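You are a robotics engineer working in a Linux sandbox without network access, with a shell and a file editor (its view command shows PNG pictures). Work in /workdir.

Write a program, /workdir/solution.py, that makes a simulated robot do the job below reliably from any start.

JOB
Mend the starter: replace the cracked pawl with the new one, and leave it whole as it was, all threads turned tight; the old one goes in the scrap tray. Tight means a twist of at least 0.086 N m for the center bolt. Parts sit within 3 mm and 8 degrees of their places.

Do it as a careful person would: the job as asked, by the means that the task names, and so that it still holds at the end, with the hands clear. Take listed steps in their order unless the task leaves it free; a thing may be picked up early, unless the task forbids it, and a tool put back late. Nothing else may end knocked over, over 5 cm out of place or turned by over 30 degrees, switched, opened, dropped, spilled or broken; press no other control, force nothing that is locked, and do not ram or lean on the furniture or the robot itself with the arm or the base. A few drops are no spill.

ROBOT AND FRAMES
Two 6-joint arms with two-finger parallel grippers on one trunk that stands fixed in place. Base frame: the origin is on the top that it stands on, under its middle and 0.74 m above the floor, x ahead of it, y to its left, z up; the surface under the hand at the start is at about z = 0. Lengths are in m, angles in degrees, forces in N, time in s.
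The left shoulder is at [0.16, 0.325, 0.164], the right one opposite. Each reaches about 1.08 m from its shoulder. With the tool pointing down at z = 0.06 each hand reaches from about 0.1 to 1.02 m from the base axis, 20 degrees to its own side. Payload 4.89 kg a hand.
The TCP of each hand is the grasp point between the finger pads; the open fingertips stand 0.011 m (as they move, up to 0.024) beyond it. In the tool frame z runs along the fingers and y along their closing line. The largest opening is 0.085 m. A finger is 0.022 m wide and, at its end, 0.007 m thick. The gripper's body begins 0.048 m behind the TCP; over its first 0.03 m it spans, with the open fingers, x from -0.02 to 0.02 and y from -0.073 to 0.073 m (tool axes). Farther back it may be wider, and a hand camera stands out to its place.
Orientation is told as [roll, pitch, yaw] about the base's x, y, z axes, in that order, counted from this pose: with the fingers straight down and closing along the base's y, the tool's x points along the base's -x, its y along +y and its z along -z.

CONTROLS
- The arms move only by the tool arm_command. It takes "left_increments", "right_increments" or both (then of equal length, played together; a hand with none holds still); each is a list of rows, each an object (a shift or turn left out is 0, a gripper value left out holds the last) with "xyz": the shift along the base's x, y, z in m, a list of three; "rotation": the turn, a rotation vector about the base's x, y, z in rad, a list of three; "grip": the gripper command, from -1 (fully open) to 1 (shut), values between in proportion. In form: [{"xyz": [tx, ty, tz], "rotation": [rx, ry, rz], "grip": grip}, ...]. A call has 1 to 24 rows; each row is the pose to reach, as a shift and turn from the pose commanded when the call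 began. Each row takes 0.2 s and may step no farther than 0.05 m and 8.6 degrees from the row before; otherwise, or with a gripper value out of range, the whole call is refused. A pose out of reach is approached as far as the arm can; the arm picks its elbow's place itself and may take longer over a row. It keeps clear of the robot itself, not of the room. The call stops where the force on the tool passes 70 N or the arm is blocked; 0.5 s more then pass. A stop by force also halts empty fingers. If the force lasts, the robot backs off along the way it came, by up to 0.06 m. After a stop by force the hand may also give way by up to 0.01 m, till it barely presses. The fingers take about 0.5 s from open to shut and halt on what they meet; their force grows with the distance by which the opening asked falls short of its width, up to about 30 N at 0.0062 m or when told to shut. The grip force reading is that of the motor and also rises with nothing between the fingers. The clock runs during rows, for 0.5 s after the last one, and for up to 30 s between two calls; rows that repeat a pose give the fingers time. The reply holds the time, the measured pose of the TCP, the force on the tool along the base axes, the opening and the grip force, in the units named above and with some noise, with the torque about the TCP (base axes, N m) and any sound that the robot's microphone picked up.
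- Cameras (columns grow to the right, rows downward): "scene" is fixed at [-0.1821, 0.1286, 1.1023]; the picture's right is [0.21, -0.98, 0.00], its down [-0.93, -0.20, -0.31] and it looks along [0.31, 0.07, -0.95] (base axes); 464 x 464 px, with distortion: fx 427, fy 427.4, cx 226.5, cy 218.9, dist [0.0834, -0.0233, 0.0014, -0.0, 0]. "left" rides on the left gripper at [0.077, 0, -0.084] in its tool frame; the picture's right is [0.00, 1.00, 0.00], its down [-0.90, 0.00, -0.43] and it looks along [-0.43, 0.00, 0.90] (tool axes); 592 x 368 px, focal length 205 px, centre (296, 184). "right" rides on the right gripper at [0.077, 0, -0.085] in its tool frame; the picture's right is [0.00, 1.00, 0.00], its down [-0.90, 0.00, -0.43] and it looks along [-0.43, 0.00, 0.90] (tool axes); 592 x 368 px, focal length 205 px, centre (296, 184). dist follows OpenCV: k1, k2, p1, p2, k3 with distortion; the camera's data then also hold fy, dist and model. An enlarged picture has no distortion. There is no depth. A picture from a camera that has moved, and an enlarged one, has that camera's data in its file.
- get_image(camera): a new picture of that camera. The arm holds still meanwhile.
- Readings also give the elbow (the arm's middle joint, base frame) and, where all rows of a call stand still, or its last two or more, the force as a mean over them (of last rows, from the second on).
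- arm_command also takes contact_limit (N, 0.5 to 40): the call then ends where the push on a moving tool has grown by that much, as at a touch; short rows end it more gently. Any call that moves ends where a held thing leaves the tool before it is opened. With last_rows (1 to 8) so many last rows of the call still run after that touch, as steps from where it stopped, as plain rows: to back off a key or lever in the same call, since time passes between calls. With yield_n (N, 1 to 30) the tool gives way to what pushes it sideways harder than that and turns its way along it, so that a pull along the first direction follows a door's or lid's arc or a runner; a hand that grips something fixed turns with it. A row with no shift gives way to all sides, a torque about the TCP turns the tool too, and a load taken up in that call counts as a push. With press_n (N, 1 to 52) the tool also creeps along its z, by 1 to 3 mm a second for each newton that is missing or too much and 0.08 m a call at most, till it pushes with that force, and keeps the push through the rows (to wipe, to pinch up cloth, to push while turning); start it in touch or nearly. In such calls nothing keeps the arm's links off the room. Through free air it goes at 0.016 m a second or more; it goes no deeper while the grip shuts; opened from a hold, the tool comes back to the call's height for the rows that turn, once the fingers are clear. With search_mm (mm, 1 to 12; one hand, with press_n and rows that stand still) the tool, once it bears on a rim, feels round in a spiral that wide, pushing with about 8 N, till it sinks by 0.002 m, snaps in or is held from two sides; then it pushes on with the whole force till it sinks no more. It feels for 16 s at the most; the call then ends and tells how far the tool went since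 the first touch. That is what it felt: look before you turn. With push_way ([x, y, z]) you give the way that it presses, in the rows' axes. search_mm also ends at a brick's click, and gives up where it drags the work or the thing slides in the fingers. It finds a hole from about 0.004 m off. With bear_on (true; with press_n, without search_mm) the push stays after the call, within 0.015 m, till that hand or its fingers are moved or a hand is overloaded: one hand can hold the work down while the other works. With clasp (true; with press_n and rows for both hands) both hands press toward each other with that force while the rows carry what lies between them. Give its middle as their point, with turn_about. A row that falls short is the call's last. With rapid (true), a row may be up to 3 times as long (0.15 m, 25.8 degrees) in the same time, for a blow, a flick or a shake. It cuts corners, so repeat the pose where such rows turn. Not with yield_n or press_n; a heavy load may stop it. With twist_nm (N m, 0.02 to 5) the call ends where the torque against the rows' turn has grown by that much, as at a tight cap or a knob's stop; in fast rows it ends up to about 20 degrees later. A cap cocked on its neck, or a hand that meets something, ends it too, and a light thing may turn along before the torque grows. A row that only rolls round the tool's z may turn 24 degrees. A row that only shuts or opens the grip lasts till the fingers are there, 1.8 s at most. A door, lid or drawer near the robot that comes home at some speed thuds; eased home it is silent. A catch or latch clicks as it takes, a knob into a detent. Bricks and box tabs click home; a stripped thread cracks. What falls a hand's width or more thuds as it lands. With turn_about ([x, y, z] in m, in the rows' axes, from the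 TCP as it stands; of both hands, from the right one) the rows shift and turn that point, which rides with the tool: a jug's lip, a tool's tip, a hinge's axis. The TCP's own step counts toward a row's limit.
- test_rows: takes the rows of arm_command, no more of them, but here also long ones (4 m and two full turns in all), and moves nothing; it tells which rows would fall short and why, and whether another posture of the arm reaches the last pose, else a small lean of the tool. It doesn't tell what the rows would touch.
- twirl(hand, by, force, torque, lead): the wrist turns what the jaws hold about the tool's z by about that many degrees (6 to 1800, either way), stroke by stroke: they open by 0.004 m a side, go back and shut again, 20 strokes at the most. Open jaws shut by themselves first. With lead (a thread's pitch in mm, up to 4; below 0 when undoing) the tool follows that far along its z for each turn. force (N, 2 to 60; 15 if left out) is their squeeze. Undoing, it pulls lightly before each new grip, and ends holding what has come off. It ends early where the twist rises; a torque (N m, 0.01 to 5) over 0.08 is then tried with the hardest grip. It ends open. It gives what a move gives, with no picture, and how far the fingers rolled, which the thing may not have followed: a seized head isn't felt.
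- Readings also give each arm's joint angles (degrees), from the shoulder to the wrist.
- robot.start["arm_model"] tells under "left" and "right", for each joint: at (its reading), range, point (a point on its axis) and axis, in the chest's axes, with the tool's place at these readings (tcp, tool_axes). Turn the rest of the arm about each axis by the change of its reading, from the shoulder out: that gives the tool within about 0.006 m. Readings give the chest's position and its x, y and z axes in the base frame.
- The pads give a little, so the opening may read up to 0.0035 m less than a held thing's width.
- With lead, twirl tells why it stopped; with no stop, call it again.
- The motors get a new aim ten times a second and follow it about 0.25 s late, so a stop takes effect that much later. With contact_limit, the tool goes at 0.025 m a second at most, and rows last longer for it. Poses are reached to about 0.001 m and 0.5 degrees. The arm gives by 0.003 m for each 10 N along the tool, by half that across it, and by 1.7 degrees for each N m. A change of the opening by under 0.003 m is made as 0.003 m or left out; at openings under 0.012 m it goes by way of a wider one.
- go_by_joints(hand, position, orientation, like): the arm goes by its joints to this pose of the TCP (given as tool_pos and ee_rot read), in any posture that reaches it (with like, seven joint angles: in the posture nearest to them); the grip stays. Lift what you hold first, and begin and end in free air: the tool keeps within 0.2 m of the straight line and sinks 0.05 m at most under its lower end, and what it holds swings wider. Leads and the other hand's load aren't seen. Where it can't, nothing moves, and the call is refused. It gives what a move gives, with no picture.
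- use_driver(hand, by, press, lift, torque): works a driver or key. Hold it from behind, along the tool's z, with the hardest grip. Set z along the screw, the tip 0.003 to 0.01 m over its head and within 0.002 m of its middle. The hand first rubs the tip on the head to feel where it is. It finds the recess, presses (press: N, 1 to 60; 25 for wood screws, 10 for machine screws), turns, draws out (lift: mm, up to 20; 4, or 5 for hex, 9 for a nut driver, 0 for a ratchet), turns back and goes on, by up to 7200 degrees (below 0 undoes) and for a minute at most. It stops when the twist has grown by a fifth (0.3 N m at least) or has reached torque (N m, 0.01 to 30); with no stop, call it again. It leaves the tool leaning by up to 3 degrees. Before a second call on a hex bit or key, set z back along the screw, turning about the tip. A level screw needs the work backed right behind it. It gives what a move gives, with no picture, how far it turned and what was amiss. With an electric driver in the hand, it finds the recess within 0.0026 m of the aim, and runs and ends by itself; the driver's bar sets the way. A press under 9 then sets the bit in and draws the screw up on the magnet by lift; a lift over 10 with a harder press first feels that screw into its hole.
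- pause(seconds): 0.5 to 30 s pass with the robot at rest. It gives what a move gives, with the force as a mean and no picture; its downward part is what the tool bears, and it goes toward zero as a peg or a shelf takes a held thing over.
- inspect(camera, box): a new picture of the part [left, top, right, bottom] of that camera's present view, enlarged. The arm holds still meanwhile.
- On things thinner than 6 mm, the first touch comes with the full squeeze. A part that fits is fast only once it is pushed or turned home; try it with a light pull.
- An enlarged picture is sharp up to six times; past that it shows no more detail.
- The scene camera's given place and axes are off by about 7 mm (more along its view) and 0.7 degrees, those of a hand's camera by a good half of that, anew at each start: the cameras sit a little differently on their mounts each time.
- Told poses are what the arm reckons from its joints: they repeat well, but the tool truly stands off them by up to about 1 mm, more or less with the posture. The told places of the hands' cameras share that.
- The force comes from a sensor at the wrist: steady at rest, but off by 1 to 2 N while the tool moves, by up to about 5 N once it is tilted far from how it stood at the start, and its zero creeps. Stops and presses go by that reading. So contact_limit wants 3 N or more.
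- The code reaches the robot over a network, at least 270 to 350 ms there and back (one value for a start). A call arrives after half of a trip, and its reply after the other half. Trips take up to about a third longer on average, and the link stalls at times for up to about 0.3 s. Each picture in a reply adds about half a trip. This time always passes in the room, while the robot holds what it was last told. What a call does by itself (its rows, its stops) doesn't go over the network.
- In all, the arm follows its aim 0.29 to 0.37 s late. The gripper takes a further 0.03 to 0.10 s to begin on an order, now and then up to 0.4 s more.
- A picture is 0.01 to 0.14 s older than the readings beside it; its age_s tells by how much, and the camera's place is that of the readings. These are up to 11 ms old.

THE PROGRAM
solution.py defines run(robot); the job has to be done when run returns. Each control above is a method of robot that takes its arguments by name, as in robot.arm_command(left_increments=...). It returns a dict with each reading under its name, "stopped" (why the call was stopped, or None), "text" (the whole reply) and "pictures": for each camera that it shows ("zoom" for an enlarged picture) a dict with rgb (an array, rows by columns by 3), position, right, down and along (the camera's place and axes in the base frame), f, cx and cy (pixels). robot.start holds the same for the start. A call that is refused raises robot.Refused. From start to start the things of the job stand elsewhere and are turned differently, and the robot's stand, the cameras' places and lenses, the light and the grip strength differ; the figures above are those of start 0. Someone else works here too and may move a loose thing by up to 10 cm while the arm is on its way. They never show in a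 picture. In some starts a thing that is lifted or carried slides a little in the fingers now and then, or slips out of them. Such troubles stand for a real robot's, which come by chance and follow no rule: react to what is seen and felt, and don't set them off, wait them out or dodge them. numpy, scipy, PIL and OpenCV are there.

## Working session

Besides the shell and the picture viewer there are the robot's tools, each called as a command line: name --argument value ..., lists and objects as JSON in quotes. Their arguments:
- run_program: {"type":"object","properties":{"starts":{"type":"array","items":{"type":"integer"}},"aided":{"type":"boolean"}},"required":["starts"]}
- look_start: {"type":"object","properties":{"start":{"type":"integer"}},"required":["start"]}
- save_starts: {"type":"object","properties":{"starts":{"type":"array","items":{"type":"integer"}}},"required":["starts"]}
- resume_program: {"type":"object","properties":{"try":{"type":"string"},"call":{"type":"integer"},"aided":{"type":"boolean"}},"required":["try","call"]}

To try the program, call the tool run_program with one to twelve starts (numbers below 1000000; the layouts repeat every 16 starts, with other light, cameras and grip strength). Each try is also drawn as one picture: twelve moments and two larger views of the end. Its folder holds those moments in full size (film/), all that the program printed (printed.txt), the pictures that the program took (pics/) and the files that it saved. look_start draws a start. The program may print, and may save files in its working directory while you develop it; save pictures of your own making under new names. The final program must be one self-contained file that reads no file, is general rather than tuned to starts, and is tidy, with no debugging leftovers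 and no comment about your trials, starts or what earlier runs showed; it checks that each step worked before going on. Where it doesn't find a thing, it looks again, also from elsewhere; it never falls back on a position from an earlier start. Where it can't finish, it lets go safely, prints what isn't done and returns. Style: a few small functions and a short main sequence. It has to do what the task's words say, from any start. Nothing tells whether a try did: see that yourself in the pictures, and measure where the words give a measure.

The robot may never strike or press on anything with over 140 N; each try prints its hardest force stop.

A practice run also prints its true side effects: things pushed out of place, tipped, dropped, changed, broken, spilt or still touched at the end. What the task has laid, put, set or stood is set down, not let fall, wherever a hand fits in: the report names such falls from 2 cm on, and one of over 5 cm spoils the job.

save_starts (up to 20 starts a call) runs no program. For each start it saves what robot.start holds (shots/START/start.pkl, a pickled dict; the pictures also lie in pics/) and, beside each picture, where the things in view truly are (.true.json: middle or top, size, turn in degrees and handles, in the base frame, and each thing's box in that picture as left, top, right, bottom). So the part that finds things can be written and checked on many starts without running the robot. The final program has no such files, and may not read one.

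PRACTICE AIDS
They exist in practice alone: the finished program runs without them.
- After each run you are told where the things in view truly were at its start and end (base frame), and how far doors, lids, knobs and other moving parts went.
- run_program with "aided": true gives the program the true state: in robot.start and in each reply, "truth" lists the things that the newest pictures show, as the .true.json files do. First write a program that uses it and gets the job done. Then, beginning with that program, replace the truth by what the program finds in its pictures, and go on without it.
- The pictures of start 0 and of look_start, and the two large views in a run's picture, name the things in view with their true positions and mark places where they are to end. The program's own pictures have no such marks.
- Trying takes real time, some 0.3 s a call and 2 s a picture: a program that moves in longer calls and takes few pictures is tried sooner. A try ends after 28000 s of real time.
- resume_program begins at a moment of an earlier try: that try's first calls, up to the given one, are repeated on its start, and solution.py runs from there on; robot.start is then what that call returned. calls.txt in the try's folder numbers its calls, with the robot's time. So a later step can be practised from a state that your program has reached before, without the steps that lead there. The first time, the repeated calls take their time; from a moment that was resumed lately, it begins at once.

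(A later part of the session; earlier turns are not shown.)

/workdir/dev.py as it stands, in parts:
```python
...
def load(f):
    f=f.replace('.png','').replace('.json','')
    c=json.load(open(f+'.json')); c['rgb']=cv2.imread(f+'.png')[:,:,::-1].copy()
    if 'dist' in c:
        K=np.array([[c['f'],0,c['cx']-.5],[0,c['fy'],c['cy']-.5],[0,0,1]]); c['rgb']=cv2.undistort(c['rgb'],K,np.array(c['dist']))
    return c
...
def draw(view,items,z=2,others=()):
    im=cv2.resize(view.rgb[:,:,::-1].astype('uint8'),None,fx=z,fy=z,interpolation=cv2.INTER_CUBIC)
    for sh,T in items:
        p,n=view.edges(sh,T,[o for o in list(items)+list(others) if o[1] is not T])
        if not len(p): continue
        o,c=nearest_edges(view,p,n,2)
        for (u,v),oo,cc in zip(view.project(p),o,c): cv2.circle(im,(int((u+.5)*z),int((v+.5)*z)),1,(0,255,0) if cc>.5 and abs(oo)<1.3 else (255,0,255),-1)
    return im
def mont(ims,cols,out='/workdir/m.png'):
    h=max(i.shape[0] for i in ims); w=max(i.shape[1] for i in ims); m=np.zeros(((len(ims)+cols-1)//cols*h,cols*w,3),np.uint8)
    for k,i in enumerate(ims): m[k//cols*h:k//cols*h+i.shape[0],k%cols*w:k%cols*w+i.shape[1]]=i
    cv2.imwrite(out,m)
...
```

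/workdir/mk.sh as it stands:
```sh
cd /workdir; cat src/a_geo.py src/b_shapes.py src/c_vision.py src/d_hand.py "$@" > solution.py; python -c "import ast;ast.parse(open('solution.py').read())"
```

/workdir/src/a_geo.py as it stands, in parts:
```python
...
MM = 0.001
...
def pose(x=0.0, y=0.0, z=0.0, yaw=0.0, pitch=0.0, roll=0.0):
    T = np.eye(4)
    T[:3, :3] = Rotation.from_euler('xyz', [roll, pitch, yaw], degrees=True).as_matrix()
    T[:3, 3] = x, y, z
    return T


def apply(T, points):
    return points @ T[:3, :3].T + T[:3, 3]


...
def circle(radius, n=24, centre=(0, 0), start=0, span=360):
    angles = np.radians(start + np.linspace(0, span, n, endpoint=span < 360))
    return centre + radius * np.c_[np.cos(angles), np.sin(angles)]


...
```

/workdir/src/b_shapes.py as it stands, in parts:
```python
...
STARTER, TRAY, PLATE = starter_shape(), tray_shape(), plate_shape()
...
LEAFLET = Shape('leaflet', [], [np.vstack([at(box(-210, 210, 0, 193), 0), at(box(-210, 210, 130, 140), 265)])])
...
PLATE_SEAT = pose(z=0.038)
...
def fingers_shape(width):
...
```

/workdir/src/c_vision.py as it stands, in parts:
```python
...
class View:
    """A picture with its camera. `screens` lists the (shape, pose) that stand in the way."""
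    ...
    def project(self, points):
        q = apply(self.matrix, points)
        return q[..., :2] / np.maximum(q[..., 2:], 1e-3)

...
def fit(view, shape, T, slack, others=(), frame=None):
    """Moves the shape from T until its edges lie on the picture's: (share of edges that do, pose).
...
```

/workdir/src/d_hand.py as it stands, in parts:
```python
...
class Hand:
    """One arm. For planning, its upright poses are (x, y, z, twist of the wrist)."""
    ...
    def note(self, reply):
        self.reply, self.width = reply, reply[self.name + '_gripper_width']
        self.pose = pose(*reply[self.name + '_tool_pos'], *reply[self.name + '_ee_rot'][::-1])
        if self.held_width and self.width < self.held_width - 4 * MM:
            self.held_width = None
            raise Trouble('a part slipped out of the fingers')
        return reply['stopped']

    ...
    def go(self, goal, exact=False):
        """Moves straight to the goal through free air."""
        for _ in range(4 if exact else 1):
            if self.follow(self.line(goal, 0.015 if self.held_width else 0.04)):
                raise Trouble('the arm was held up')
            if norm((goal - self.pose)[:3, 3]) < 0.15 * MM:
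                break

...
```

run_program --starts '[0,3]' --aided true

```text
start 0: the program ran to its end; ended at 1121 s after 437 calls; force stops 0; side effects: none; picture: runs/020_start0/film.png
truly, at the start (base frame, m): recoil starter middle [0.184, 0.173, 0.027], turned -90.0 degrees; new pawl middle [0.146, 0.001, 0.006], turned 19.0 degrees; starter pawl middle [0.193, 0.179, 0.032], turned 90.0 degrees; friction plate middle [0.168, 0.173, 0.044], turned -90.0 degrees; center bolt middle [0.168, 0.173, 0.053], turned -90.0 degrees; cracked pawl middle [0.142, 0.167, 0.032], turned -90.0 degrees; scrap top [0.051, -0.122, 0.004], turned 2.0 degrees; recoil starter leaflet middle [0.499, 0.115, 0.133], turned -81.0 degrees
truly, at the end (base frame, m): recoil starter middle [0.177, 0.178, 0.027], turned -71.0 degrees; new pawl middle [0.139, 0.16, 0.032], turned -72.0 degrees; starter pawl middle [0.184, 0.187, 0.032], turned 109.0 degrees; friction plate middle [0.162, 0.173, 0.044], turned -72.0 degrees; spacer washer middle [0.162, 0.173, 0.054], turned -75.0 degrees; center bolt middle [0.162, 0.173, 0.053], turned -23.0 degrees; cracked pawl middle [0.077, -0.101, 0.01], turned 13.0 degrees; scrap top [0.055, -0.121, 0.004], turned 1.0 degrees
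end 1120.9 cpu 30

start 3: the program ran to its end; ended at 636 s after 323 calls; force stops 0; side effects: none; picture: runs/020_start3/film.png
truly, at the start (base frame, m): recoil starter middle [0.058, -0.179, 0.027], turned 91.0 degrees; new pawl middle [0.116, -0.036, 0.006], turned 61.0 degrees; starter pawl middle [0.049, -0.185, 0.032], turned -89.0 degrees; friction plate middle [0.074, -0.179, 0.044], turned 91.0 degrees; spacer washer middle [0.074, -0.179, 0.054], turned 91.0 degrees; center bolt middle [0.074, -0.179, 0.053], turned 91.0 degrees; cracked pawl middle [0.1, -0.173, 0.032], turned 91.0 degrees; scrap top [0.015, 0.17, 0.004], turned 90.0 degrees
truly, at the end (base frame, m): recoil starter middle [0.06, -0.178, 0.027], turned 92.0 degrees; new pawl middle [0.101, -0.171, 0.032], turned 93.0 degrees; starter pawl middle [0.051, -0.184, 0.032], turned -86.0 degrees; friction plate middle [0.076, -0.178, 0.044], turned 86.0 degrees; spacer washer middle [0.038, -0.202, 0.036], turned 84.0 degrees
end 635.8 cpu 25
```

```bash
cd /workdir && cut -c1-230 runs/020_start0/log.txt
```

```text
[0 0] ===== size_up
[2 6] travel left [269.4, 860.2, 329.9, 90.0] tw 10 crowd 0.0 
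[5 15] travel right [270.4, -859.6, 330.6, -90.2] tw -10 crowd 0.0 
[7 22] travel right [219.1, -0.2, 329.9, -89.8] tw -142 crowd 0.0 
[10 25] best_fit v1 fingers 0.98 [222.7, -1.4, 332.9, -90.1, -0.3, 0.2] |  
[12 29] travel right [220.6, -0.2, 329.7, -89.8] tw -142 crowd 0.0 
[16 41] travel right [219.6, 0.8, 329.7, -179.8] tw 128 crowd 0.0 
[19 47] travel right [220.0, -0.2, 330.3, 89.9] tw 38 crowd 0.0 
[23 63] travel right [183.7, 137.9, 125.3, -59.9] tw -124 crowd 0.0 
[25 65] best_fit v2 starter 0.96 [167.5, 172.7, -0.2, -89.9, -0.0, -0.1] | starter [184, 173, 27] y-90 t0; 
[27 68] ===== undo_bolt
[29 72] travel right [184.7, 142.5, 124.6, -59.8] tw -124 crowd 0.0 
[31 73] best_fit v3 starter 1.00 [167.2, 173.0, -0.0, -90.0, 0.0, 0.1] | starter [184, 173, 27] y-90 t0; 
[32 78] travel right [166.8, 172.7, 115.4, -60.4] tw -127 crowd 0.0 
[34 79] best_fit v4 starter 1.00 [167.6, 172.6, -0.0, -89.9, 0.0, 0.0] | starter [184, 173, 27] y-90 t0; 
[40 89]    stop: stopped in row 8 (right hand): the force on the tool changed by as much as was asked; the commanded pose now lies on the row's lin
[40 89] feel left 4.1 at [167.7, 172.9, 91.1, -59.8, -0.4, 0.1] F [0.7, -0.3, 1.6] 
[40 89] touch_bolt 0.1 | bolt [168, 173, 53] y-90 t0; washer [168, 173, 54] y-90 t0; plate [168, 173, 44] y-90 t0; starter [184, 173, 27] y-90 t0; 
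[47 104] press_turn -0.01 
[49 106] best_fit v5 starter 1.00 [167.7, 173.5, -0.1, -89.9, -0.0, -0.0] | starter [184, 173, 27] y-90 t0; 
[50 109] travel right [167.8, 173.7, 114.2, -0.2] tw -67 crowd 0.0 
[52 110] best_fit v6 starter 1.00 [167.6, 173.4, -0.2, -89.9, -0.1, -0.1] | starter [184, 173, 27] y-90 t0; 
[58 120]    stop: stopped in row 8 (right hand): the force on the tool changed by as much as was asked; the commanded pose now lies on the row's lin
[58 120] feel left 4.2 at [167.6, 173.2, 91.2, -0.2, -0.1, 0.2] F [0.3, 0.2, 1.2] 
[58 120] touch_bolt 0.2 | bolt [168, 173, 54] y-30 t0; washer [168, 173, 54] y-90 t0; plate [168, 173, 44] y-90 t0; starter [184, 173, 27] y-90 t0; 
[61 124] feel left 0.1 at [167.7, 173.2, 85.2, -0.2, -0.2, 0.2] F [0.2, -0.1, 0.5] 
[66 180] best_fit v7 starter 1.00 [166.9, 173.5, -0.2, -89.8, -0.0, -0.1] | starter [184, 173, 27] y-90 t0; 
[67 186] travel right [166.9, 173.5, 114.7, 45.3] tw -22 crowd 0.0 
[69 188] best_fit v8 starter 1.00 [167.0, 173.5, -0.1, -89.8, -0.0, -0.1] | starter [184, 173, 27] y-90 t0; 
[75 197]    stop: stopped in row 8 (right hand): the force on the tool changed by as much as was asked; the commanded pose now lies on the row's lin
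[75 197] feel left 6.3 at [166.8, 173.5, 93.3, 45.3, 0.0, -0.1] F [0.2, -0.6, 0.9] 
[75 197] touch_bolt 2.3 | bolt [167, 173, 56] y-31 t0; washer [167, 173, 54] y-90 t0; plate [167, 173, 44] y-90 t0; starter [184, 173, 27] y-90 t0; 
[78 201] feel left 0.3 at [166.8, 173.2, 87.2, 45.3, 0.0, -0.1] F [0.3, 0.3, -0.1] 
[83 270] best_fit v9 starter 1.00 [166.8, 173.2, -0.0, -89.6, -0.0, -0.1] | starter [183, 173, 27] y-89 t0; 
[84 273] travel right [166.9, 173.5, 115.0, 45.2] tw -22 crowd 0.0 
[86 274] best_fit v10 starter 1.00 [166.8, 173.2, -0.1, -89.4, -0.0, -0.1] | starter [183, 173, 27] y-89 t0; 
[92 284]    stop: stopped in row 7 (right hand): the force on the tool changed by as much as was asked; the commanded pose now lies on the row's lin
[92 284] feel left 8.3 at [166.4, 173.1, 95.3, 45.2, -0.2, -0.3] F [0.8, 0.3, 0.7] 
[92 284] touch_bolt 4.3 | bolt [167, 173, 58] y-15 t0; washer [167, 173, 54] y-89 t0; plate [167, 173, 44] y-89 t0; starter [183, 173, 27] y-89 t0; 
[95 288] feel left 0.2 at [166.3, 173.0, 89.2, 45.2, -0.2, -0.3] F [0.3, 0.0, -0.2] 
[96 338]    stop: it has come off its thread and is still held
[97 339]    stop: stopped in row 3 (right hand): the force on the tool changed by as much as was asked; the commanded pose now lies on the row's lin
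[97 339] feel left 1.3 at [166.0, 171.9, 90.9, -145.4, -0.5, -0.4] F [0.6, 0.0, 0.3] 
[99 342] ===== lift_plate
[101 346] travel right [136.9, 156.3, 125.4, -149.8] tw 141 crowd 0.0 
[103 347] best_fit v11 starter 1.00 [166.1, 172.3, -0.2, -89.3, 0.1, 0.0] | starter [183, 173, 27] y-89 t0; 
[105 353] travel right [135.7, 154.8, 124.9, -149.8] tw 141 crowd 0.0 
[107 354] best_fit v12 friction plate 0.99 [165.7, 172.2, 37.0, -85.1, -0.1, -0.0] | plate [166, 172, 44] y-89 t0; 
[109 359] travel right [166.1, 172.2, 87.1, -145.6] tw 147 crowd 0.0 
[111 361] best_fit v13 friction plate 0.95 [165.5, 171.8, 37.1, -89.1, -0.0, -0.3] | plate [166, 172, 44] y-89 t0; 
[116 368] feel left 0.5 at [165.9, 171.6, 65.2, -149.1, 0.5, 0.1] F [0.7, 0.4, 0.1] 
[117 370] jaws 30.1 gf 29.5 
[118 373] feel left 0.8 at [165.3, 171.9, 86.9, -149.1, 0.4, 0.1] F [0.5, 0.4, -1.9] 
[119 377] travel right [54.9, 239.5, 50.6, -120.2] tw 161 crowd 0.0 
[124 384] feel left 1.4 at [55.2, 240.9, 27.5, -120.2, -0.1, -0.1] F [0.4, -0.5, 1.3] 
[128 388] best_fit v14 friction plate 0.98 [55.0, 240.0, -1.7, -60.2, 0.1, -0.2] | plate [56, 241, 6] y-60 t0; 
[128 388] ===== scrap_old_pawl
[131 400] travel right [95.6, -123.6, 124.6, 0.1] tw -57 crowd 0.0 
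[133 401] best_fit v15 scrap tray 0.96 [50.9, -121.7, -0.2, 1.8, 0.0, -0.0] | tray [51, -122, 15] y2 t0; 
[135 409] travel right [165.4, 137.3, 125.0, -90.0] tw -156 crowd 0.0 
[137 411] best_fit v16 starter 1.00 [165.3, 171.6, -0.3, -89.7, -0.1, -0.1] | starter [182, 172, 27] y-89 t0; 
[139 417] travel right [155.1, 135.8, 125.3, -60.3] tw -127 crowd 0.0 
[141 418] best_fit v17 cracked pawl 1.00 [138.0, 165.5, 31.8, -100.2, -0.1, -0.0] | pawl [140, 166, 32] y-89 t0; 
[143 424] travel right [137.9, 164.9, 71.7, -10.0] tw -79 crowd 0.0 
[145 426] best_fit v18 cracked pawl 0.94 [138.2, 165.3, 31.8, -100.3, -0.1, 0.3] | pawl [140, 166, 32] y-89 t0; 
[150 434] feel left 0.4 at [138.6, 165.4, 50.1, -10.6, 0.0, -0.1] F [0.6, 0.2, 0.0] 
[151 436] jaws 44.1 gf 29.8 
[152 438] feel left 0.4 at [138.5, 165.1, 72.2, -10.6, -0.1, -0.1] F [0.5, 0.3, -1.1] 
[154 449] travel right [75.2, -102.2, 50.2, 92.0] tw 29 crowd 0.1 
[159 456]    stop: stopped in row 8 (right hand): the force on the tool changed by as much as was asked; the commanded pose now lies on the row's lin
[159 456] feel left 2.5 at [74.3, -102.8, 28.4, 91.5, 0.1, 0.1] F [0.4, -0.2, 1.9] 
[163 460] best_fit v19 cracked pawl 0.99 [77.1, -102.6, 9.6, 1.3, 0.1, 0.1] | pawl [77, -101, 10] y13 t0; 
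[163 460] ===== fit_new_pawl
[166 470] travel right [161.4, -30.6, 124.6, -59.7] tw -116 crowd 0.0 
[168 471] best_fit v20 new pawl 0.97 [147.0, -1.4, 6.1, 7.1, -0.0, 0.0] | pawl [146, 1, 6] y19 t0; 
[170 480] travel right [147.7, -1.2, 47.2, -83.0] tw -143 crowd 11.4 
[172 481] best_fit v21 new pawl 0.96 [147.2, -1.3, 6.0, 7.3, 0.0, -0.0] | pawl [146, 1, 6] y19 t0; 
[177 489] feel left 0.6 at [147.1, -1.9, 24.3, -82.9, 0.0, -0.1] F [0.4, 0.2, -0.1] 
[178 491] jaws 44.1 gf 30.0 
[179 493] feel left 0.7 at [146.6, -2.0, 46.9, -82.7, 0.0, -0.1] F [0.6, 0.2, -0.9] 
[181 504] travel right [138.0, 165.6, 71.2, 169.2] tw 100 crowd 0.0 
[183 505] best_fit v22 starter 1.00 [165.4, 171.5, -0.4, -89.8, 0.0, -0.2] | starter [182, 172, 27] y-89 t0; 
[185 507] best_fit v23 new pawl 0.97 [138.4, 165.6, 52.7, -101.1, 0.0, -0.1] | pawl [141, 166, 53] y-90 t0; 
[190 516]    stop: stopped in row 8 (right hand): the force on the tool changed by as much as was asked; the commanded pose now lies on the row's lin
[190 516] feel left 2.2 at [137.4, 166.0, 50.6, 169.2, -0.5, 0.1] F [0.8, 0.4, 0.5] 
[194 520] best_fit v24 new pawl 0.82 [137.8, 165.8, 31.8, -101.2, -0.1, -0.6] | pawl [140, 166, 32] y-90 t0; 
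[194 520] ===== refit_plate
[196 526] travel right [37.4, 209.6, 124.3, -120.0] tw 160 crowd 0.0 
[198 527] best_fit v25 friction plate 0.99 [55.1, 240.6, -1.7, 1.3, -0.3, 0.4] | plate [56, 241, 6] y-60 t0; 
[200 533] travel right [55.4, 241.0, 49.2, -118.5] tw 163 crowd 0.0 
[202 534] best_fit v26 friction plate 0.98 [55.2, 240.0, -1.9, 1.4, -0.1, 0.1] | plate [56, 241, 6] y-60 t0; 
[207 542] feel left 0.2 at [55.3, 240.1, 26.6, -118.5, -0.1, 0.3] F [0.5, 0.3, 0.4] 
[208 544] jaws 30.1 gf 30.1 
[209 546] feel left 0.5 at [55.5, 239.5, 48.6, -118.5, -0.1, 0.3] F [1.1, 0.5, -1.8] 
[210 550] travel right [165.1, 171.9, 88.2, -150.0] tw 143 crowd 0.0 
[212 552] best_fit v27 starter 1.00 [165.3, 171.6, -0.2, -89.8, 0.0, -0.1] | starter [182, 172, 27] y-89 t0; 
[214 554] best_fit v28 friction plate 0.94 [164.7, 171.7, 59.7, -28.1, 0.2, 0.1] | plate [166, 172, 67] y-92 t0; 
[219 561]    stop: stopped in row 4 (right hand): the force on the tool changed by as much as was asked; the commanded pose now lies on the row's lin
[219 561] feel left 15.9 at [165.7, 171.9, 80.3, -151.5, -0.1, -0.1] F [0.1, 0.3, -0.6] 
[220 563] feel left 0.4 at [165.8, 172.0, 88.6, -152.0, -0.1, -0.1] F [0.5, 0.0, -1.7] 
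[222 564] best_fit v29 starter 1.00 [165.4, 171.6, -0.3, -89.6, 0.1, -0.1] | starter [182, 172, 27] y-89 t0; 
[224 566] best_fit v30 friction plate 0.93 [165.5, 171.8, 59.8, -36.0, 0.4, -0.4] | plate [167, 172, 68] y-94 t2; 
[229 574] feel left 0.9 at [165.4, 170.9, 65.4, -145.7, 0.0, -0.1] F [0.4, 0.1, 0.4] 
[233 578] best_fit v31 friction plate 0.94 [165.3, 170.8, 36.9, -27.8, 0.6, -0.1] | plate [166, 171, 44] y-88 t0; 
[233 578] ===== tighten_bolt
[235 580] best_fit v32 starter 1.00 [165.4, 171.5, -0.2, -89.8, 0.1, -0.1] | starter [182, 172, 27] y-89 t0; 
[236 584] travel right [165.8, 171.2, 115.4, -149.4] tw 144 crowd 0.0 
[238 585] best_fit v33 starter 1.00 [165.2, 171.5, -0.1, -89.7, 0.1, -0.2] | starter [182, 172, 27] y-89 t0; 
[244 594]    stop: stopped in row 6 (right hand): the force on the tool changed by as much as was asked; the commanded pose now lies on the row's lin
[244 594] feel left 10.1 at [165.1, 171.4, 97.1, -149.5, 0.0, 0.3] F [0.4, 0.0, 0.8] 
[244 594] touch_bolt 6.1 | bolt [166, 172, 59] y-22 t0; washer [166, 171, 54] y-88 t0; plate [166, 171, 44] y-88 t0; starter [182, 172, 27] y-89 t0; 
[247 599] feel left 0.3 at [164.9, 171.2, 91.3, -149.5, 0.0, 0.3] F [1.0, 0.2, 0.0] 
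[252 644] best_fit v34 starter 1.00 [166.1, 170.9, -0.1, -89.6, 0.0, -0.2] | starter [183, 171, 27] y-89 t0; 
[253 648] travel right [166.7, 170.5, 115.1, 90.6] tw 24 crowd 0.0 
[255 650] best_fit v35 starter 1.00 [166.1, 171.0, -0.0, -89.7, 0.0, -0.2] | starter [183, 171, 27] y-89 t0; 
[261 659]    stop: stopped in row 7 (right hand): the force on the tool changed by as much as was asked; the commanded pose now lies on the row's lin
[261 659] feel left 7.9 at [166.0, 170.6, 94.9, 90.5, -0.1, -0.3] F [0.7, 0.7, 0.6] 
[261 659] touch_bolt 3.9 | bolt [166, 171, 57] y-30 t0; washer [166, 171, 54] y-88 t0; plate [166, 171, 44] y-88 t0; starter [183, 171, 27] y-89 t0; 
[264 663] feel left 0.6 at [165.9, 171.1, 88.5, 90.5, -0.1, -0.3] F [0.2, 0.2, 0.1] 
[269 717] best_fit v36 starter 1.00 [166.0, 170.6, -0.1, -89.4, -0.0, -0.2] | starter [183, 171, 27] y-89 t0; 
[270 720] travel right [166.8, 170.8, 115.3, 90.5] tw 24 crowd 0.0 
[272 721] best_fit v37 starter 0.99 [166.1, 170.6, -0.2, -89.6, -0.0, -0.2] | starter [183, 171, 27] y-89 t0; 
[278 731]    stop: stopped in row 8 (right hand): the force on the tool changed by as much as was asked; the commanded pose now lies on the row's lin
[278 731] feel left 6.0 at [166.3, 171.1, 93.0, 90.5, -0.3, 0.1] F [0.1, 0.0, 0.4] 
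[278 731] touch_bolt 2.0 | bolt [166, 170, 55] y-29 t0; washer [166, 170, 54] y-88 t0; plate [166, 170, 44] y-88 t0; starter [183, 171, 27] y-89 t0; 
[281 735] feel left 0.4 at [166.3, 170.9, 87.4, 90.5, -0.3, 0.2] F [-0.1, 0.3, -0.4] 
[286 794] best_fit v38 starter 1.00 [165.7, 170.2, 0.0, -91.8, 0.0, -0.2] | starter [182, 169, 27] y-91 t0; 
[287 797] travel right [166.2, 169.9, 114.5, 88.1] tw 21 crowd 0.0 
[289 799] best_fit v39 starter 1.00 [165.5, 170.0, -0.1, -91.8, -0.0, -0.2] | starter [182, 169, 27] y-91 t0; 
[295 809]    stop: stopped in row 8 (right hand): the force on the tool changed by as much as was asked; the commanded pose now lies on the row's lin
[295 809] feel left 4.1 at [166.0, 170.4, 91.0, 88.1, 0.0, 0.2] F [0.3, 0.5, 0.1] 
[295 809] touch_bolt 0.0 | bolt [166, 170, 53] y-28 t0; washer [166, 170, 54] y-91 t0; plate [166, 170, 44] y-90 t0; starter [182, 169, 27] y-91 t0; 
[298 813] feel left 0.8 at [165.4, 170.1, 84.5, 88.1, 0.0, 0.2] F [0.3, 0.3, -0.2] 
[303 867] best_fit v40 starter 0.91 [163.9, 171.8, -0.2, -92.6, -0.1, -0.2] | starter [180, 173, 27] y-83 t0; 
[304 870] travel right [163.8, 171.8, 115.1, 87.4] tw 20 crowd 0.0 
[306 872] best_fit v41 starter 0.91 [163.9, 171.8, -0.1, -88.2, -0.0, -0.2] | starter [180, 173, 27] y-83 t0; 
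[312 882]    stop: stopped in row 8 (right hand): the force on the tool changed by as much as was asked; the commanded pose now lies on the row's lin
[312 882] feel left 4.0 at [164.5, 171.9, 91.0, 87.4, 0.0, -0.1] F [-0.1, 0.5, 0.1] 
[312 882] touch_bolt 0.0 | bolt [164, 171, 53] y-29 t0; washer [164, 171, 54] y-84 t0; plate [164, 171, 44] y-82 t0; starter [180, 173, 27] y-83 t0; 
[315 886] feel left 0.5 at [164.4, 171.9, 85.5, 87.4, -0.1, -0.1] F [0.0, 0.4, -0.5] 
[320 940] best_fit v42 starter 1.00 [165.0, 172.0, -0.2, -81.8, -0.1, -0.2] | starter [181, 174, 27] y-82 t0; 
[321 943] travel right [165.4, 172.3, 114.9, 83.0] tw 16 crowd 0.0 
[323 944] best_fit v43 starter 1.00 [165.0, 172.1, -0.1, -81.9, -0.0, -0.2] | starter [181, 174, 27] y-82 t0; 
[329 954]    stop: stopped in row 8 (right hand): the force on the tool changed by as much as was asked; the commanded pose now lies on the row's lin
[329 954] feel left 4.0 at [164.7, 171.4, 90.9, 83.5, 0.1, 0.2] F [-0.2, 0.6, 0.1] 
[329 954] touch_bolt -0.1 | bolt [165, 172, 53] y-29 t0; washer [165, 172, 54] y-83 t0; plate [165, 172, 44] y-81 t0; starter [181, 174, 27] y-82 t0; 
[332 958] feel left 0.2 at [164.8, 171.3, 84.8, 83.5, 0.1, 0.2] F [-0.4, 0.4, 0.2] 
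[337 1012] best_fit v44 starter 1.00 [165.3, 173.6, -0.2, -84.3, -0.1, -0.2] | starter [182, 175, 27] y-84 t0; 
[338 1016] travel right [166.0, 173.7, 114.8, 80.7] tw 14 crowd 0.0 
[340 1017] best_fit v45 starter 1.00 [165.5, 173.6, -0.1, -84.3, -0.0, -0.2] | starter [182, 175, 27] y-84 t0; 
[346 1027]    stop: stopped in row 8 (right hand): the force on the tool changed by as much as was asked; the commanded pose now lies on the row's lin
[346 1027] feel left 4.1 at [165.0, 172.8, 91.0, 80.2, -0.1, 0.0] F [0.0, 1.0, 0.6] 
[346 1027] touch_bolt 0.0 | bolt [165, 173, 53] y-34 t0; washer [165, 173, 54] y-86 t0; plate [166, 173, 44] y-84 t0; starter [182, 175, 27] y-84 t0; 
[349 1031] feel left 1.2 at [165.6, 173.0, 84.0, 80.2, -0.1, 0.0] F [-0.3, 0.8, -0.3] 
[350 1079]    stop: it turns too hard, or the strokes slip, at about 0.16 N m
[354 1083] best_fit v46 starter 0.91 [165.1, 174.1, -0.3, -76.6, 0.0, -0.1] | starter [181, 179, 27] y-71 t0; 
[355 1086] travel right [165.6, 173.3, 115.5, -31.8] tw -99 crowd 0.0 
[357 1088] best_fit v47 starter 1.00 [165.6, 174.0, -0.1, -71.3, -0.0, -0.0] | starter [181, 179, 27] y-71 t0; 
[363 1098]    stop: stopped in row 8 (right hand): the force on the tool changed by as much as was asked; the commanded pose now lies on the row's lin
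[363 1098] feel left 4.0 at [165.1, 174.6, 90.9, -31.9, -0.2, -0.0] F [-0.4, 0.6, 0.2] 
[363 1098] touch_bolt -0.1 | bolt [165, 174, 53] y-22 t0; washer [165, 174, 54] y-74 t0; plate [166, 174, 44] y-71 t0; starter [181, 179, 27] y-71 t0; 
[370 1113] press_turn 0.16999999999999998 
[372 1121] travel right [269.7, -859.9, 330.2, -90.3] tw -10 crowd 0.0 
```

```bash
cd /workdir && cut -c1-230 runs/020_start3/log.txt | grep -v travel
```

```text
[0 0] ===== size_up
[10 24] best_fit v1 fingers 0.97 [219.6, -1.3, 335.9, 89.6, 0.2, 0.1] |  
[25 62] best_fit v2 starter 0.98 [74.3, -179.0, -0.0, 91.2, 0.1, 0.1] | starter [58, -179, 27] y91 t0; 
[27 65] ===== undo_bolt
[31 70] best_fit v3 starter 1.00 [74.3, -179.1, 0.1, 91.3, 0.0, 0.0] | starter [58, -179, 27] y91 t0; 
[34 76] best_fit v4 starter 1.00 [74.4, -178.9, 0.2, 91.3, 0.1, 0.1] | starter [58, -179, 27] y91 t0; 
[40 85]    stop: stopped in row 8 (left hand): the force on the tool changed by as much as was asked; the commanded pose now lies on the row's line
[40 85] feel left 4.4 at [74.4, -178.6, 91.4, 31.6, 0.0, 0.0] F [-0.4, 0.2, 0.8] 
[40 85] touch_bolt 0.4 | bolt [74, -179, 53] y91 t0; washer [74, -179, 54] y91 t0; plate [74, -179, 44] y91 t0; starter [58, -179, 27] y91 t0; 
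[47 100] press_turn -0.04 
[49 101] best_fit v5 starter 1.00 [74.3, -179.2, 0.0, 91.4, 0.2, 0.0] | starter [58, -180, 27] y91 t0; 
[53 111] best_fit v6 starter 0.99 [74.5, -179.6, -0.1, 91.1, -0.0, -0.1] | starter [58, -180, 27] y91 t0; 
[59 121]    stop: stopped in row 8 (left hand): the force on the tool changed by as much as was asked; the commanded pose now lies on the row's line
[59 121] feel left 4.6 at [74.9, -179.4, 91.6, -88.8, 0.3, -0.2] F [-0.6, 0.5, 1.1] 
[59 121] touch_bolt 0.6 | bolt [74, -179, 54] y151 t0; washer [74, -179, 54] y91 t0; plate [74, -179, 44] y91 t0; starter [58, -180, 27] y91 t0; 
[62 125] feel left 0.4 at [74.5, -179.3, 85.6, -88.8, 0.2, -0.2] F [0.0, 0.4, 0.5] 
[67 190] best_fit v7 starter 1.00 [74.8, -179.1, 0.0, 91.4, -0.1, -0.1] | starter [58, -179, 27] y92 t0; 
[70 194] best_fit v8 starter 1.00 [74.8, -179.1, -0.1, 91.4, -0.2, -0.1] | starter [58, -179, 27] y92 t0; 
[76 203]    stop: stopped in row 8 (left hand): the force on the tool changed by as much as was asked; the commanded pose now lies on the row's line
[76 203] feel left 6.6 at [74.5, -179.1, 93.6, -88.5, -0.2, 0.2] F [-0.6, 0.4, 1.2] 
[76 203] touch_bolt 2.6 | bolt [75, -179, 56] y151 t0; washer [75, -179, 54] y92 t0; plate [75, -179, 44] y92 t0; starter [58, -179, 27] y92 t0; 
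[79 207] feel left 0.4 at [74.8, -179.4, 87.6, -88.5, -0.2, 0.2] F [-0.2, 0.7, 0.2] 
[84 274] best_fit v9 starter 1.00 [74.8, -178.9, 0.0, 92.0, -0.1, -0.1] | starter [58, -180, 27] y92 t0; 
[87 278] best_fit v10 starter 1.00 [74.8, -179.0, 0.1, 92.1, -0.1, -0.2] | starter [58, -180, 27] y92 t0; 
[93 287]    stop: stopped in row 7 (left hand): the force on the tool changed by as much as was asked; the commanded pose now lies on the row's line
[93 287] feel left 8.6 at [74.4, -179.1, 95.6, -88.0, 0.0, -0.1] F [-0.3, 0.8, 1.0] 
[93 287] touch_bolt 4.6 | bolt [75, -179, 58] y151 t0; washer [75, -179, 54] y92 t0; plate [75, -179, 44] y92 t0; starter [58, -180, 27] y92 t0; 
[96 291] feel left 0.2 at [74.6, -179.2, 89.5, -87.8, 0.0, -0.1] F [-0.5, 0.5, 0.4] 
[97 340]    stop: it has come off its thread and is still held
[98 342]    stop: stopped in row 3 (left hand): the force on the tool changed by as much as was asked; the commanded pose now lies on the row's line
[98 342] feel left 0.7 at [74.0, -178.6, 90.7, 71.2, -0.4, -0.4] F [0.0, 0.4, 0.7] 
[100 344] ===== lift_plate
[104 349] best_fit v11 starter 1.00 [74.4, -178.5, 0.1, 92.4, -0.0, 0.1] | starter [58, -179, 27] y92 t0; 
[108 355] best_fit v12 friction plate 0.98 [74.3, -177.9, 37.5, 92.5, 0.3, 0.2] | plate [74, -178, 44] y92 t0; 
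[112 361] best_fit v13 friction plate 0.94 [74.5, -178.0, 37.6, 92.5, -0.3, -0.1] | plate [74, -178, 44] y92 t0; 
[117 368] feel left 0.5 at [74.1, -177.9, 66.2, 62.7, 0.1, 0.1] F [-0.3, 0.9, 0.6] 
[118 370] jaws 30.0 gf 25.2 
[119 372] feel left 0.7 at [74.3, -178.1, 87.7, 62.5, 0.2, 0.1] F [-0.1, 0.8, -1.6] 
[125 383]    stop: stopped in row 8 (left hand): the force on the tool changed by as much as was asked; the commanded pose now lies on the row's line
[125 383] feel left 1.4 at [189.9, -120.0, 27.9, 90.0, 0.1, -0.3] F [0.1, 0.7, 1.2] 
[129 387] best_fit v14 friction plate 0.96 [189.9, -119.4, -1.5, 116.1, -0.1, -0.5] | plate [190, -120, 6] y120 t0; 
[129 387] ===== scrap_old_pawl
[134 398] best_fit v15 scrap tray 0.95 [15.3, 169.9, -0.1, 90.1, -0.1, 0.1] | tray [15, 170, 15] y90 t0; 
[139 411] best_fit v16 starter 1.00 [74.4, -177.5, 0.2, 92.5, -0.1, 0.0] | starter [58, -178, 27] y92 t0; 
[143 418] best_fit v17 cracked pawl 1.00 [101.9, -170.8, 32.2, 81.2, 0.1, 0.1] | pawl [100, -171, 32] y93 t0; 
[147 426] best_fit v18 cracked pawl 0.90 [101.9, -170.7, 32.0, 81.0, 0.1, 0.2] | pawl [100, -171, 32] y93 t0; 
[152 434] feel left 0.7 at [101.9, -170.2, 50.8, -8.9, -0.1, 0.0] F [0.1, 0.6, 0.4] 
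[153 436] jaws 44.0 gf 26.0 
[154 438] feel left 0.5 at [101.8, -170.5, 72.6, -8.9, -0.1, 0.0] F [0.3, 0.7, -0.2] 
[162 457]    stop: stopped in row 8 (left hand): the force on the tool changed by as much as was asked; the commanded pose now lies on the row's line
[162 457] feel left 2.8 at [15.5, 145.1, 29.0, -59.9, 0.3, -0.2] F [-0.2, 0.8, 0.2] 
[166 461] best_fit v19 cracked pawl 0.96 [15.6, 144.7, 9.8, 30.3, 0.4, 0.4] | pawl [14, 147, 10] y42 t0; 
[166 461] ===== fit_new_pawl
[171 473] best_fit v20 new pawl 0.99 [117.6, -37.4, 6.2, 49.5, -0.0, -0.1] | pawl [116, -36, 6] y61 t0; 
[175 484] best_fit v21 new pawl 0.99 [117.7, -37.3, 6.1, 49.4, 0.0, 0.0] | pawl [116, -36, 6] y61 t0; 
[180 492] feel left 0.7 at [117.6, -37.8, 25.0, 139.6, 0.2, 0.2] F [0.0, 0.8, 0.5] 
[181 494] jaws 44.0 gf 25.4 
[182 496] feel left 0.6 at [117.6, -37.4, 46.7, 139.2, 0.2, 0.2] F [0.3, 0.7, -0.6] 
[185 502] best_fit v22 starter 0.98 [74.2, -177.6, -0.0, 92.5, 0.0, 0.1] | starter [58, -178, 27] y92 t0; 
[187 504] best_fit v23 new pawl 0.92 [101.6, -170.6, 53.6, 81.7, -0.1, 0.4] | pawl [99, -171, 54] y93 t0; 
[192 511]    stop: stopped in row 7 (left hand): the force on the tool changed by as much as was asked; the commanded pose now lies on the row's line
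[192 511] feel left 8.8 at [102.7, -170.6, 58.1, 171.4, -0.1, 0.4] F [0.0, 0.7, 0.8] 
[193 513] feel left 0.6 at [102.8, -171.0, 73.3, 171.4, 0.1, 0.0] F [0.1, 1.0, -0.1] 
[195 514] best_fit v24 starter 0.98 [74.3, -177.6, -0.1, 92.6, 0.0, 0.1] | starter [58, -178, 27] y92 t0; 
[197 516] best_fit v25 new pawl 0.92 [102.1, -171.0, 53.7, 81.6, -0.1, 0.6] | pawl [100, -171, 54] y93 t0; 
[202 524]    stop: stopped in row 8 (left hand): the force on the tool changed by as much as was asked; the commanded pose now lies on the row's line
[202 524] feel left 2.0 at [101.7, -170.1, 51.3, 171.4, 0.1, 0.0] F [0.3, 0.2, 1.1] 
[206 528] best_fit v26 new pawl 1.00 [101.2, -170.2, 32.0, 81.4, -0.0, 0.8] | pawl [99, -170, 32] y93 t0; 
[206 528] ===== refit_plate
[210 535] best_fit v27 friction plate 0.99 [189.4, -120.3, -0.8, 0.6, 0.2, 0.3] | plate [190, -120, 6] y120 t0; 
[214 541] best_fit v28 friction plate 0.94 [189.9, -120.2, -0.6, 2.5, -0.0, 0.2] | plate [190, -120, 6] y120 t0; 
[219 548] feel left 0.6 at [189.3, -120.0, 27.8, -147.8, 0.1, 0.2] F [0.0, 0.7, 0.3] 
[220 550] jaws 30.0 gf 26.3 
[221 552] feel left 0.6 at [189.7, -120.5, 50.0, -147.8, 0.1, 0.2] F [0.0, 0.4, -1.6] 
[224 557] best_fit v29 starter 0.99 [73.9, -177.6, 0.1, 92.6, 0.0, 0.1] | starter [57, -178, 27] y93 t0; 
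[226 559] best_fit v30 friction plate 0.94 [73.7, -177.5, 59.2, -24.7, 0.1, 0.4] | plate [75, -177, 66] y90 t0; 
[228 564]    stop: stopped in row 8 (left hand): the force on the tool changed by as much as was asked; the commanded pose now lies on the row's line
[228 564] feel left 1.2 at [74.6, -177.8, 66.3, -179.8, 0.1, 0.0] F [-0.3, 0.5, 0.4] 
[232 568] best_fit v31 friction plate 0.93 [74.4, -177.9, 37.1, -27.5, -0.1, 0.5] | plate [75, -178, 44] y87 t0; 
[232 568] ===== tighten_bolt
[234 570] best_fit v32 starter 0.99 [75.2, -177.9, 0.0, 92.5, 0.0, 0.0] | starter [59, -178, 27] y92 t0; 
[237 577] best_fit v33 starter 1.00 [75.4, -177.8, 0.1, 92.3, -0.1, -0.0] | starter [59, -178, 27] y92 t0; 
[243 586] feel left 0.1 at [75.4, -177.9, 87.0, -57.7, 0.1, 0.1] F [-0.7, 0.4, 0.3] 
[243 586] touch_bolt -4.0 | bolt [-67, -136, 10] y-126 t105; washer [70, -182, 56] y81 t17; plate [75, -178, 44] y87 t0; starter [59, -178, 27] y92 t0; 
[246 590] feel left 1.0 at [75.4, -177.7, 82.0, -57.7, 0.1, 0.1] F [-0.6, 0.6, 1.6] 
[247 593]    stop: the jaws are shut, and hold nothing
[248 594]    stop: stopped in row 3 (left hand): the force on the tool changed by as much as was asked; the commanded pose now lies on the row's line
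[248 594] feel left 5.9 at [76.0, -178.3, 85.7, -57.7, 0.1, 0.0] F [0.0, 0.6, 0.9] 
[252 598] best_fit v34 starter 1.00 [75.6, -177.6, 0.1, 92.4, -0.1, -0.1] | starter [59, -178, 27] y92 t0; 
[255 602] best_fit v35 starter 1.00 [75.7, -177.5, 0.1, 92.3, -0.1, -0.1] | starter [59, -178, 27] y92 t0; 
[261 612] feel left 1.4 at [75.1, -178.5, 87.8, -57.6, 0.0, -0.1] F [-0.4, 0.5, 0.1] 
[261 612] touch_bolt -3.2 | bolt [-67, -136, 10] y-126 t105; washer [61, -190, 50] y89 t39; plate [76, -178, 44] y86 t0; starter [59, -178, 27] y92 t0; 
[268 627] press_turn 0.09999999999999999 
```

```bash
cd /workdir && cat >> dev.py <<'EOF'
SHAPES={s.name:s for s in list(globals().values()) if isinstance(s,Shape)}
def lv(run,n):
    d=pickle.load(open(f'/workdir/runs/{run}/v{n:03d}.pkl','rb')); v=View.__new__(View)
    v.rgb=np.float32(cv2.imdecode(d['rgb'],1)); v.camera=d['camera']; v.eye=v.camera[:3,3]; v.matrix=d['matrix']; v.focus=d['focus']
    v.screens=[(fingers_shape(w),T) for w,T in d['screens']]; d['others']=[(SHAPES[n],T) for n,T in d['others'] if n in SHAPES]
    return v,d
def showv(run,ns,cols=3,z=1,edges=True):
    ims=[]
    for n in ns:
        v,d=lv(run,n); im=draw(v,[(SHAPES[d['shape']],d['T'])] if edges and d['shape'] in SHAPES else [],z,d['others'])
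        cv2.putText(im,'v%d %s %.2f'%(n,d['shape'],d['score']),(4,14),0,0.5,(0,255,0),1); ims.append(im)
    mont(ims,cols)
EOF
cat > sv.py <<'EOF'
from dev import *
import sys
a=sys.argv[1:]; e='-n' not in a; a=[x for x in a if x!='-n']
showv(a[0],[int(x) for x in a[3:]],int(a[1]),float(a[2]),e)
EOF
python sv.py 020_start3 3 1 13 14 28 29 30 31 32 33 34
```

```text
(no output)
```

View /workdir/m.png

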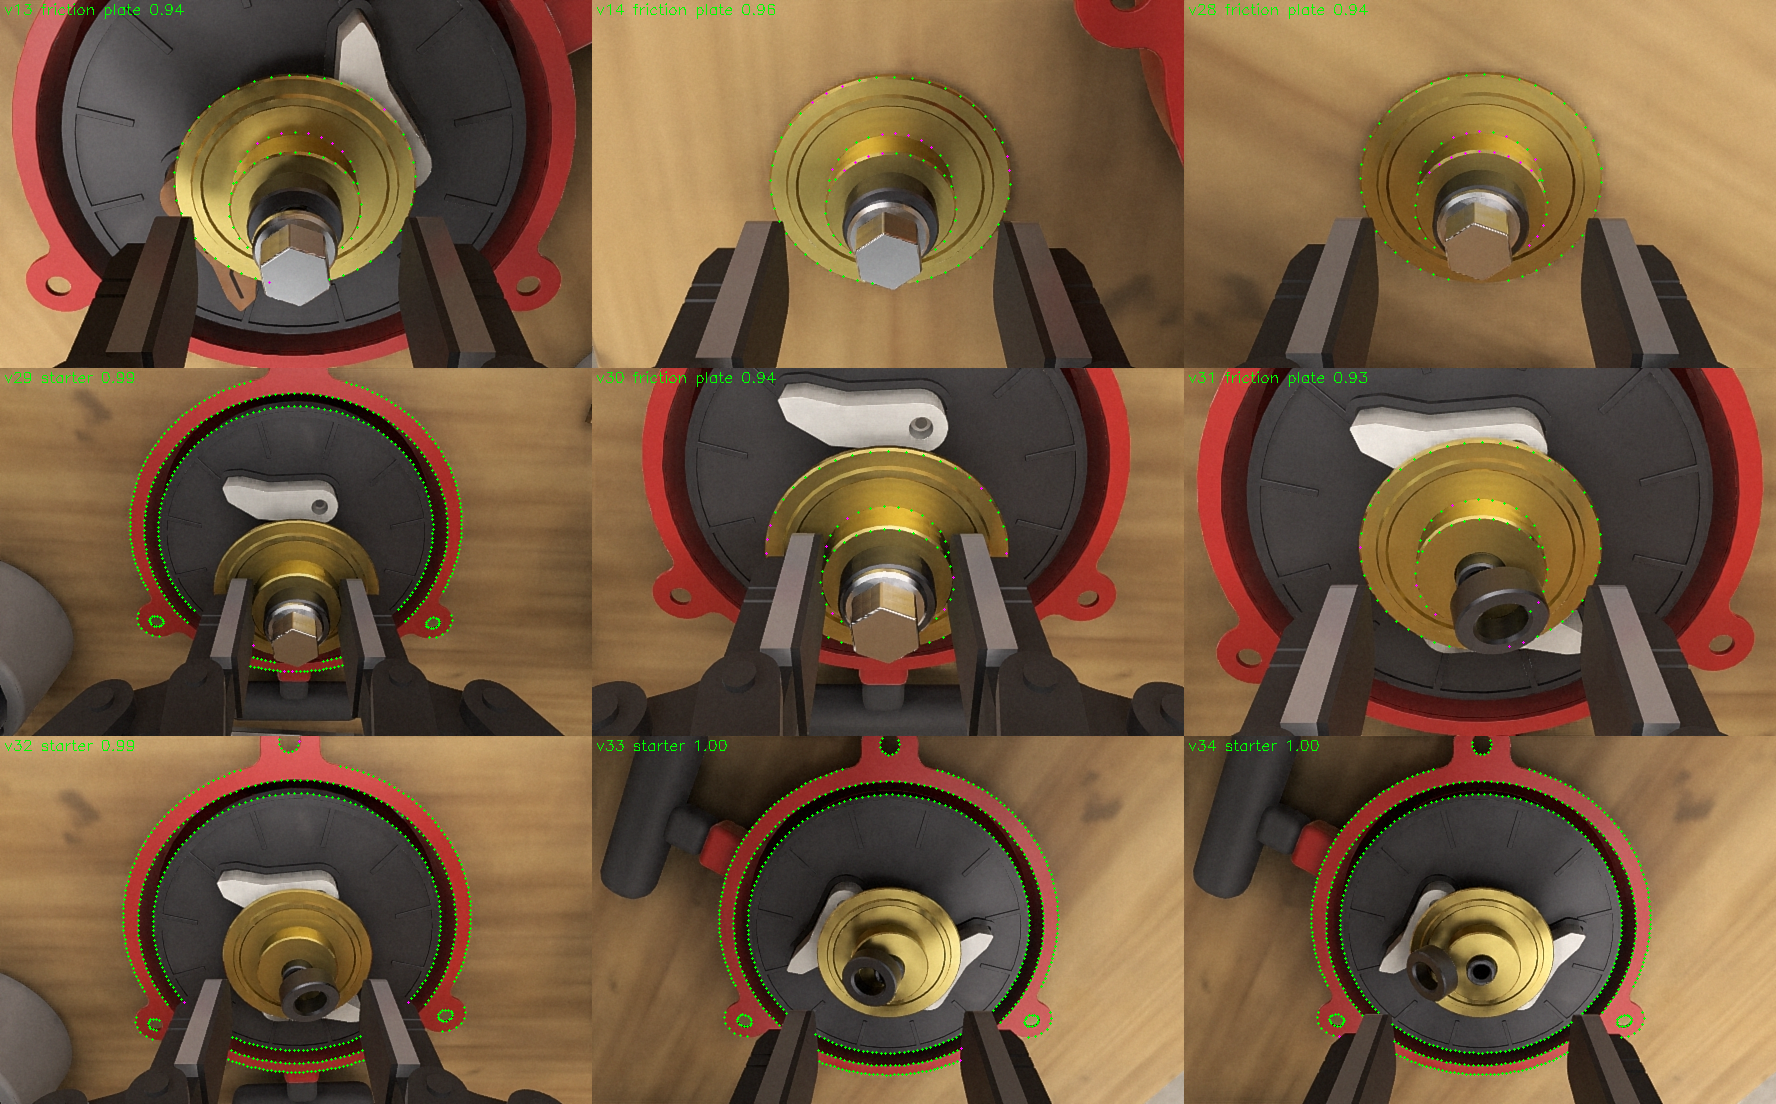

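```bash
cd /workdir && cat > t10.py <<'EOF'
from dev import *
ims=[]
for run,n,ns in [('020_start3',13,11),('020_start0',13,11),('020_start3',12,11),('020_start0',12,11),('020_start3',31,32),('020_start0',31,32)]:
    v,d=lv(run,n); S=lv(run,ns)[1]['T']
    s,S=fit(v,STARTER,S,(MM,MM,.2*MM,1,.1,.1),[(PLATE,S@PLATE_SEAT)])
    sm=cv2.GaussianBlur(np.sqrt(v.rgb+5),(0,0),.7); dx,dy=(cv2.Sobel(sm,-1,*o,scale=1/8) for o in((1,0),(0,1)))
    rs=np.arange(4,32,.1); zs=np.arange(76,36,-.1); M=np.zeros((len(zs),len(rs)))
    az=np.degrees(np.arctan2(*(apply(inv(S),v.eye)[1::-1])))
    u=circle(1,60,(0,0),az-125,250)
    for i,z in enumerate(zs):
        P=apply(S,np.dstack([rs[:,None]*u[:,0],rs[:,None]*u[:,1],np.full((len(rs),60),z)])*MM)
        uv=np.float32(v.project(P)); t=np.gradient(uv,axis=1); t/=norm(t,axis=2,keepdims=True)
        gx,gy=(cv2.remap(g,uv,None,1) for g in(dx,dy)); a=norm(gx*t[...,1:]-gy*t[...,:1],axis=2)
        M[i]=np.minimum(a,.5).mean(1)
    from scipy.ndimage import maximum_filter
    pk=np.argwhere((M==maximum_filter(M,7))&(M>.3))
    print(run,n,round(s,2),[(round(rs[j],1),round(zs[i]-38,1),round(M[i,j],2)) for i,j in sorted(pk,key=lambda p:-M[p[0],p[1]])[:10]])
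    ims.append(cv2.applyColorMap(np.uint8(np.clip(M*510,0,255)),cv2.COLORMAP_JET))
mont(ims,6)
EOF
python t10.py | sed 's/np.float64//g'
cat > e5.py <<'EOF'
def run(robot):
    robot.start=robot.pause(seconds=0.5)
    h=Hand(robot,'left',{LEAFLET:pose(5,5)})
    h.go(pose(0.19,-0.05,0.15,120))
    def cmd(d,n=1,**k):
        p=h.pose[:3,3].copy(); d=np.array(d)*MM
        h.note(robot.arm_command(left_increments=[{'xyz':list(d*(i+1)/n)} for i in range(n)],**k))
        return np.round((h.pose[:3,3]-p-d)*1000,1).tolist()
    print('still',[cmd([0,0,0]) for i in range(5)])
    print('down2',[cmd([0,0,-2]) for i in range(8)])
    print('down10',[cmd([0,0,-10],4,contact_limit=5) for i in range(4)])
    print('up10',[cmd([0,0,10],4) for i in range(4)])
    print('x.3',[cmd([.3,0,0]) for i in range(6)])
    print('-x.3',[cmd([-.3,0,0]) for i in range(6)])
    print('y.3',[cmd([0,.3,0]) for i in range(6)])
    out=[]
    for i in range(6):
        p=h.pose[:3,3].copy(); h.note(robot.pause(seconds=1)); out.append(np.round((h.pose[:3,3]-p)*1000,1).tolist())
    print('pause',out)
EOF
sh mk.sh e5.py
```

```text
020_start3 13 1.0 [((21.8), (2.9), (0.5)), ((21.8), (2.8), (0.5)), ((29.0), (1.4), (0.5)), ((8.9), (24.8), (0.5)), ((8.9), (25.6), (0.49)), ((22.5), (3.3), (0.49)), ((8.4), (25.9), (0.49)), ((15.0), (11.9), (0.49)), ((14.8), (11.3), (0.49)), ((10.3), (20.4), (0.48))]
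020_start0 13 1.0 [((9.2), (25.5), (0.5)), ((9.1), (25.0), (0.5)), ((9.1), (24.9), (0.5)), ((10.6), (19.0), (0.5)), ((10.6), (18.9), (0.5)), ((10.7), (18.9), (0.5)), ((10.5), (18.8), (0.5)), ((10.6), (18.8), (0.5)), ((10.7), (18.8), (0.5)), ((10.5), (18.7), (0.5))]
020_start3 12 1.0 [((22.5), (4.9), (0.5)), ((22.5), (4.8), (0.5)), ((22.5), (4.7), (0.5)), ((22.5), (4.6), (0.5)), ((22.5), (4.5), (0.5)), ((22.6), (4.5), (0.5)), ((22.5), (4.4), (0.5)), ((22.6), (4.4), (0.5)), ((21.8), (4.3), (0.5)), ((22.5), (4.3), (0.5))]
020_start0 12 1.0 [((9.0), (26.1), (0.5)), ((9.0), (25.9), (0.5)), ((9.0), (25.8), (0.5)), ((9.0), (25.7), (0.5)), ((9.0), (25.6), (0.5)), ((8.9), (25.5), (0.5)), ((8.9), (25.4), (0.5)), ((8.9), (25.3), (0.5)), ((8.8), (24.9), (0.5)), ((8.8), (24.8), (0.5))]
020_start3 31 0.98 [((29.0), (1.6), (0.5)), ((29.0), (1.5), (0.5)), ((29.0), (1.4), (0.5)), ((29.1), (1.4), (0.5)), ((29.1), (1.3), (0.5)), ((29.2), (1.3), (0.5)), ((29.1), (1.2), (0.5)), ((29.2), (1.2), (0.5)), ((29.2), (1.1), (0.5)), ((21.9), (2.6), (0.5))]
020_start0 31 1.0 [((10.6), (18.9), (0.5)), ((10.6), (18.8), (0.5)), ((10.6), (18.7), (0.5)), ((29.1), (2.3), (0.5)), ((29.0), (2.2), (0.5)), ((29.1), (2.2), (0.5)), ((29.0), (2.1), (0.5)), ((29.1), (2.1), (0.5)), ((29.0), (2.0), (0.5)), ((29.1), (2.0), (0.5))]
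```

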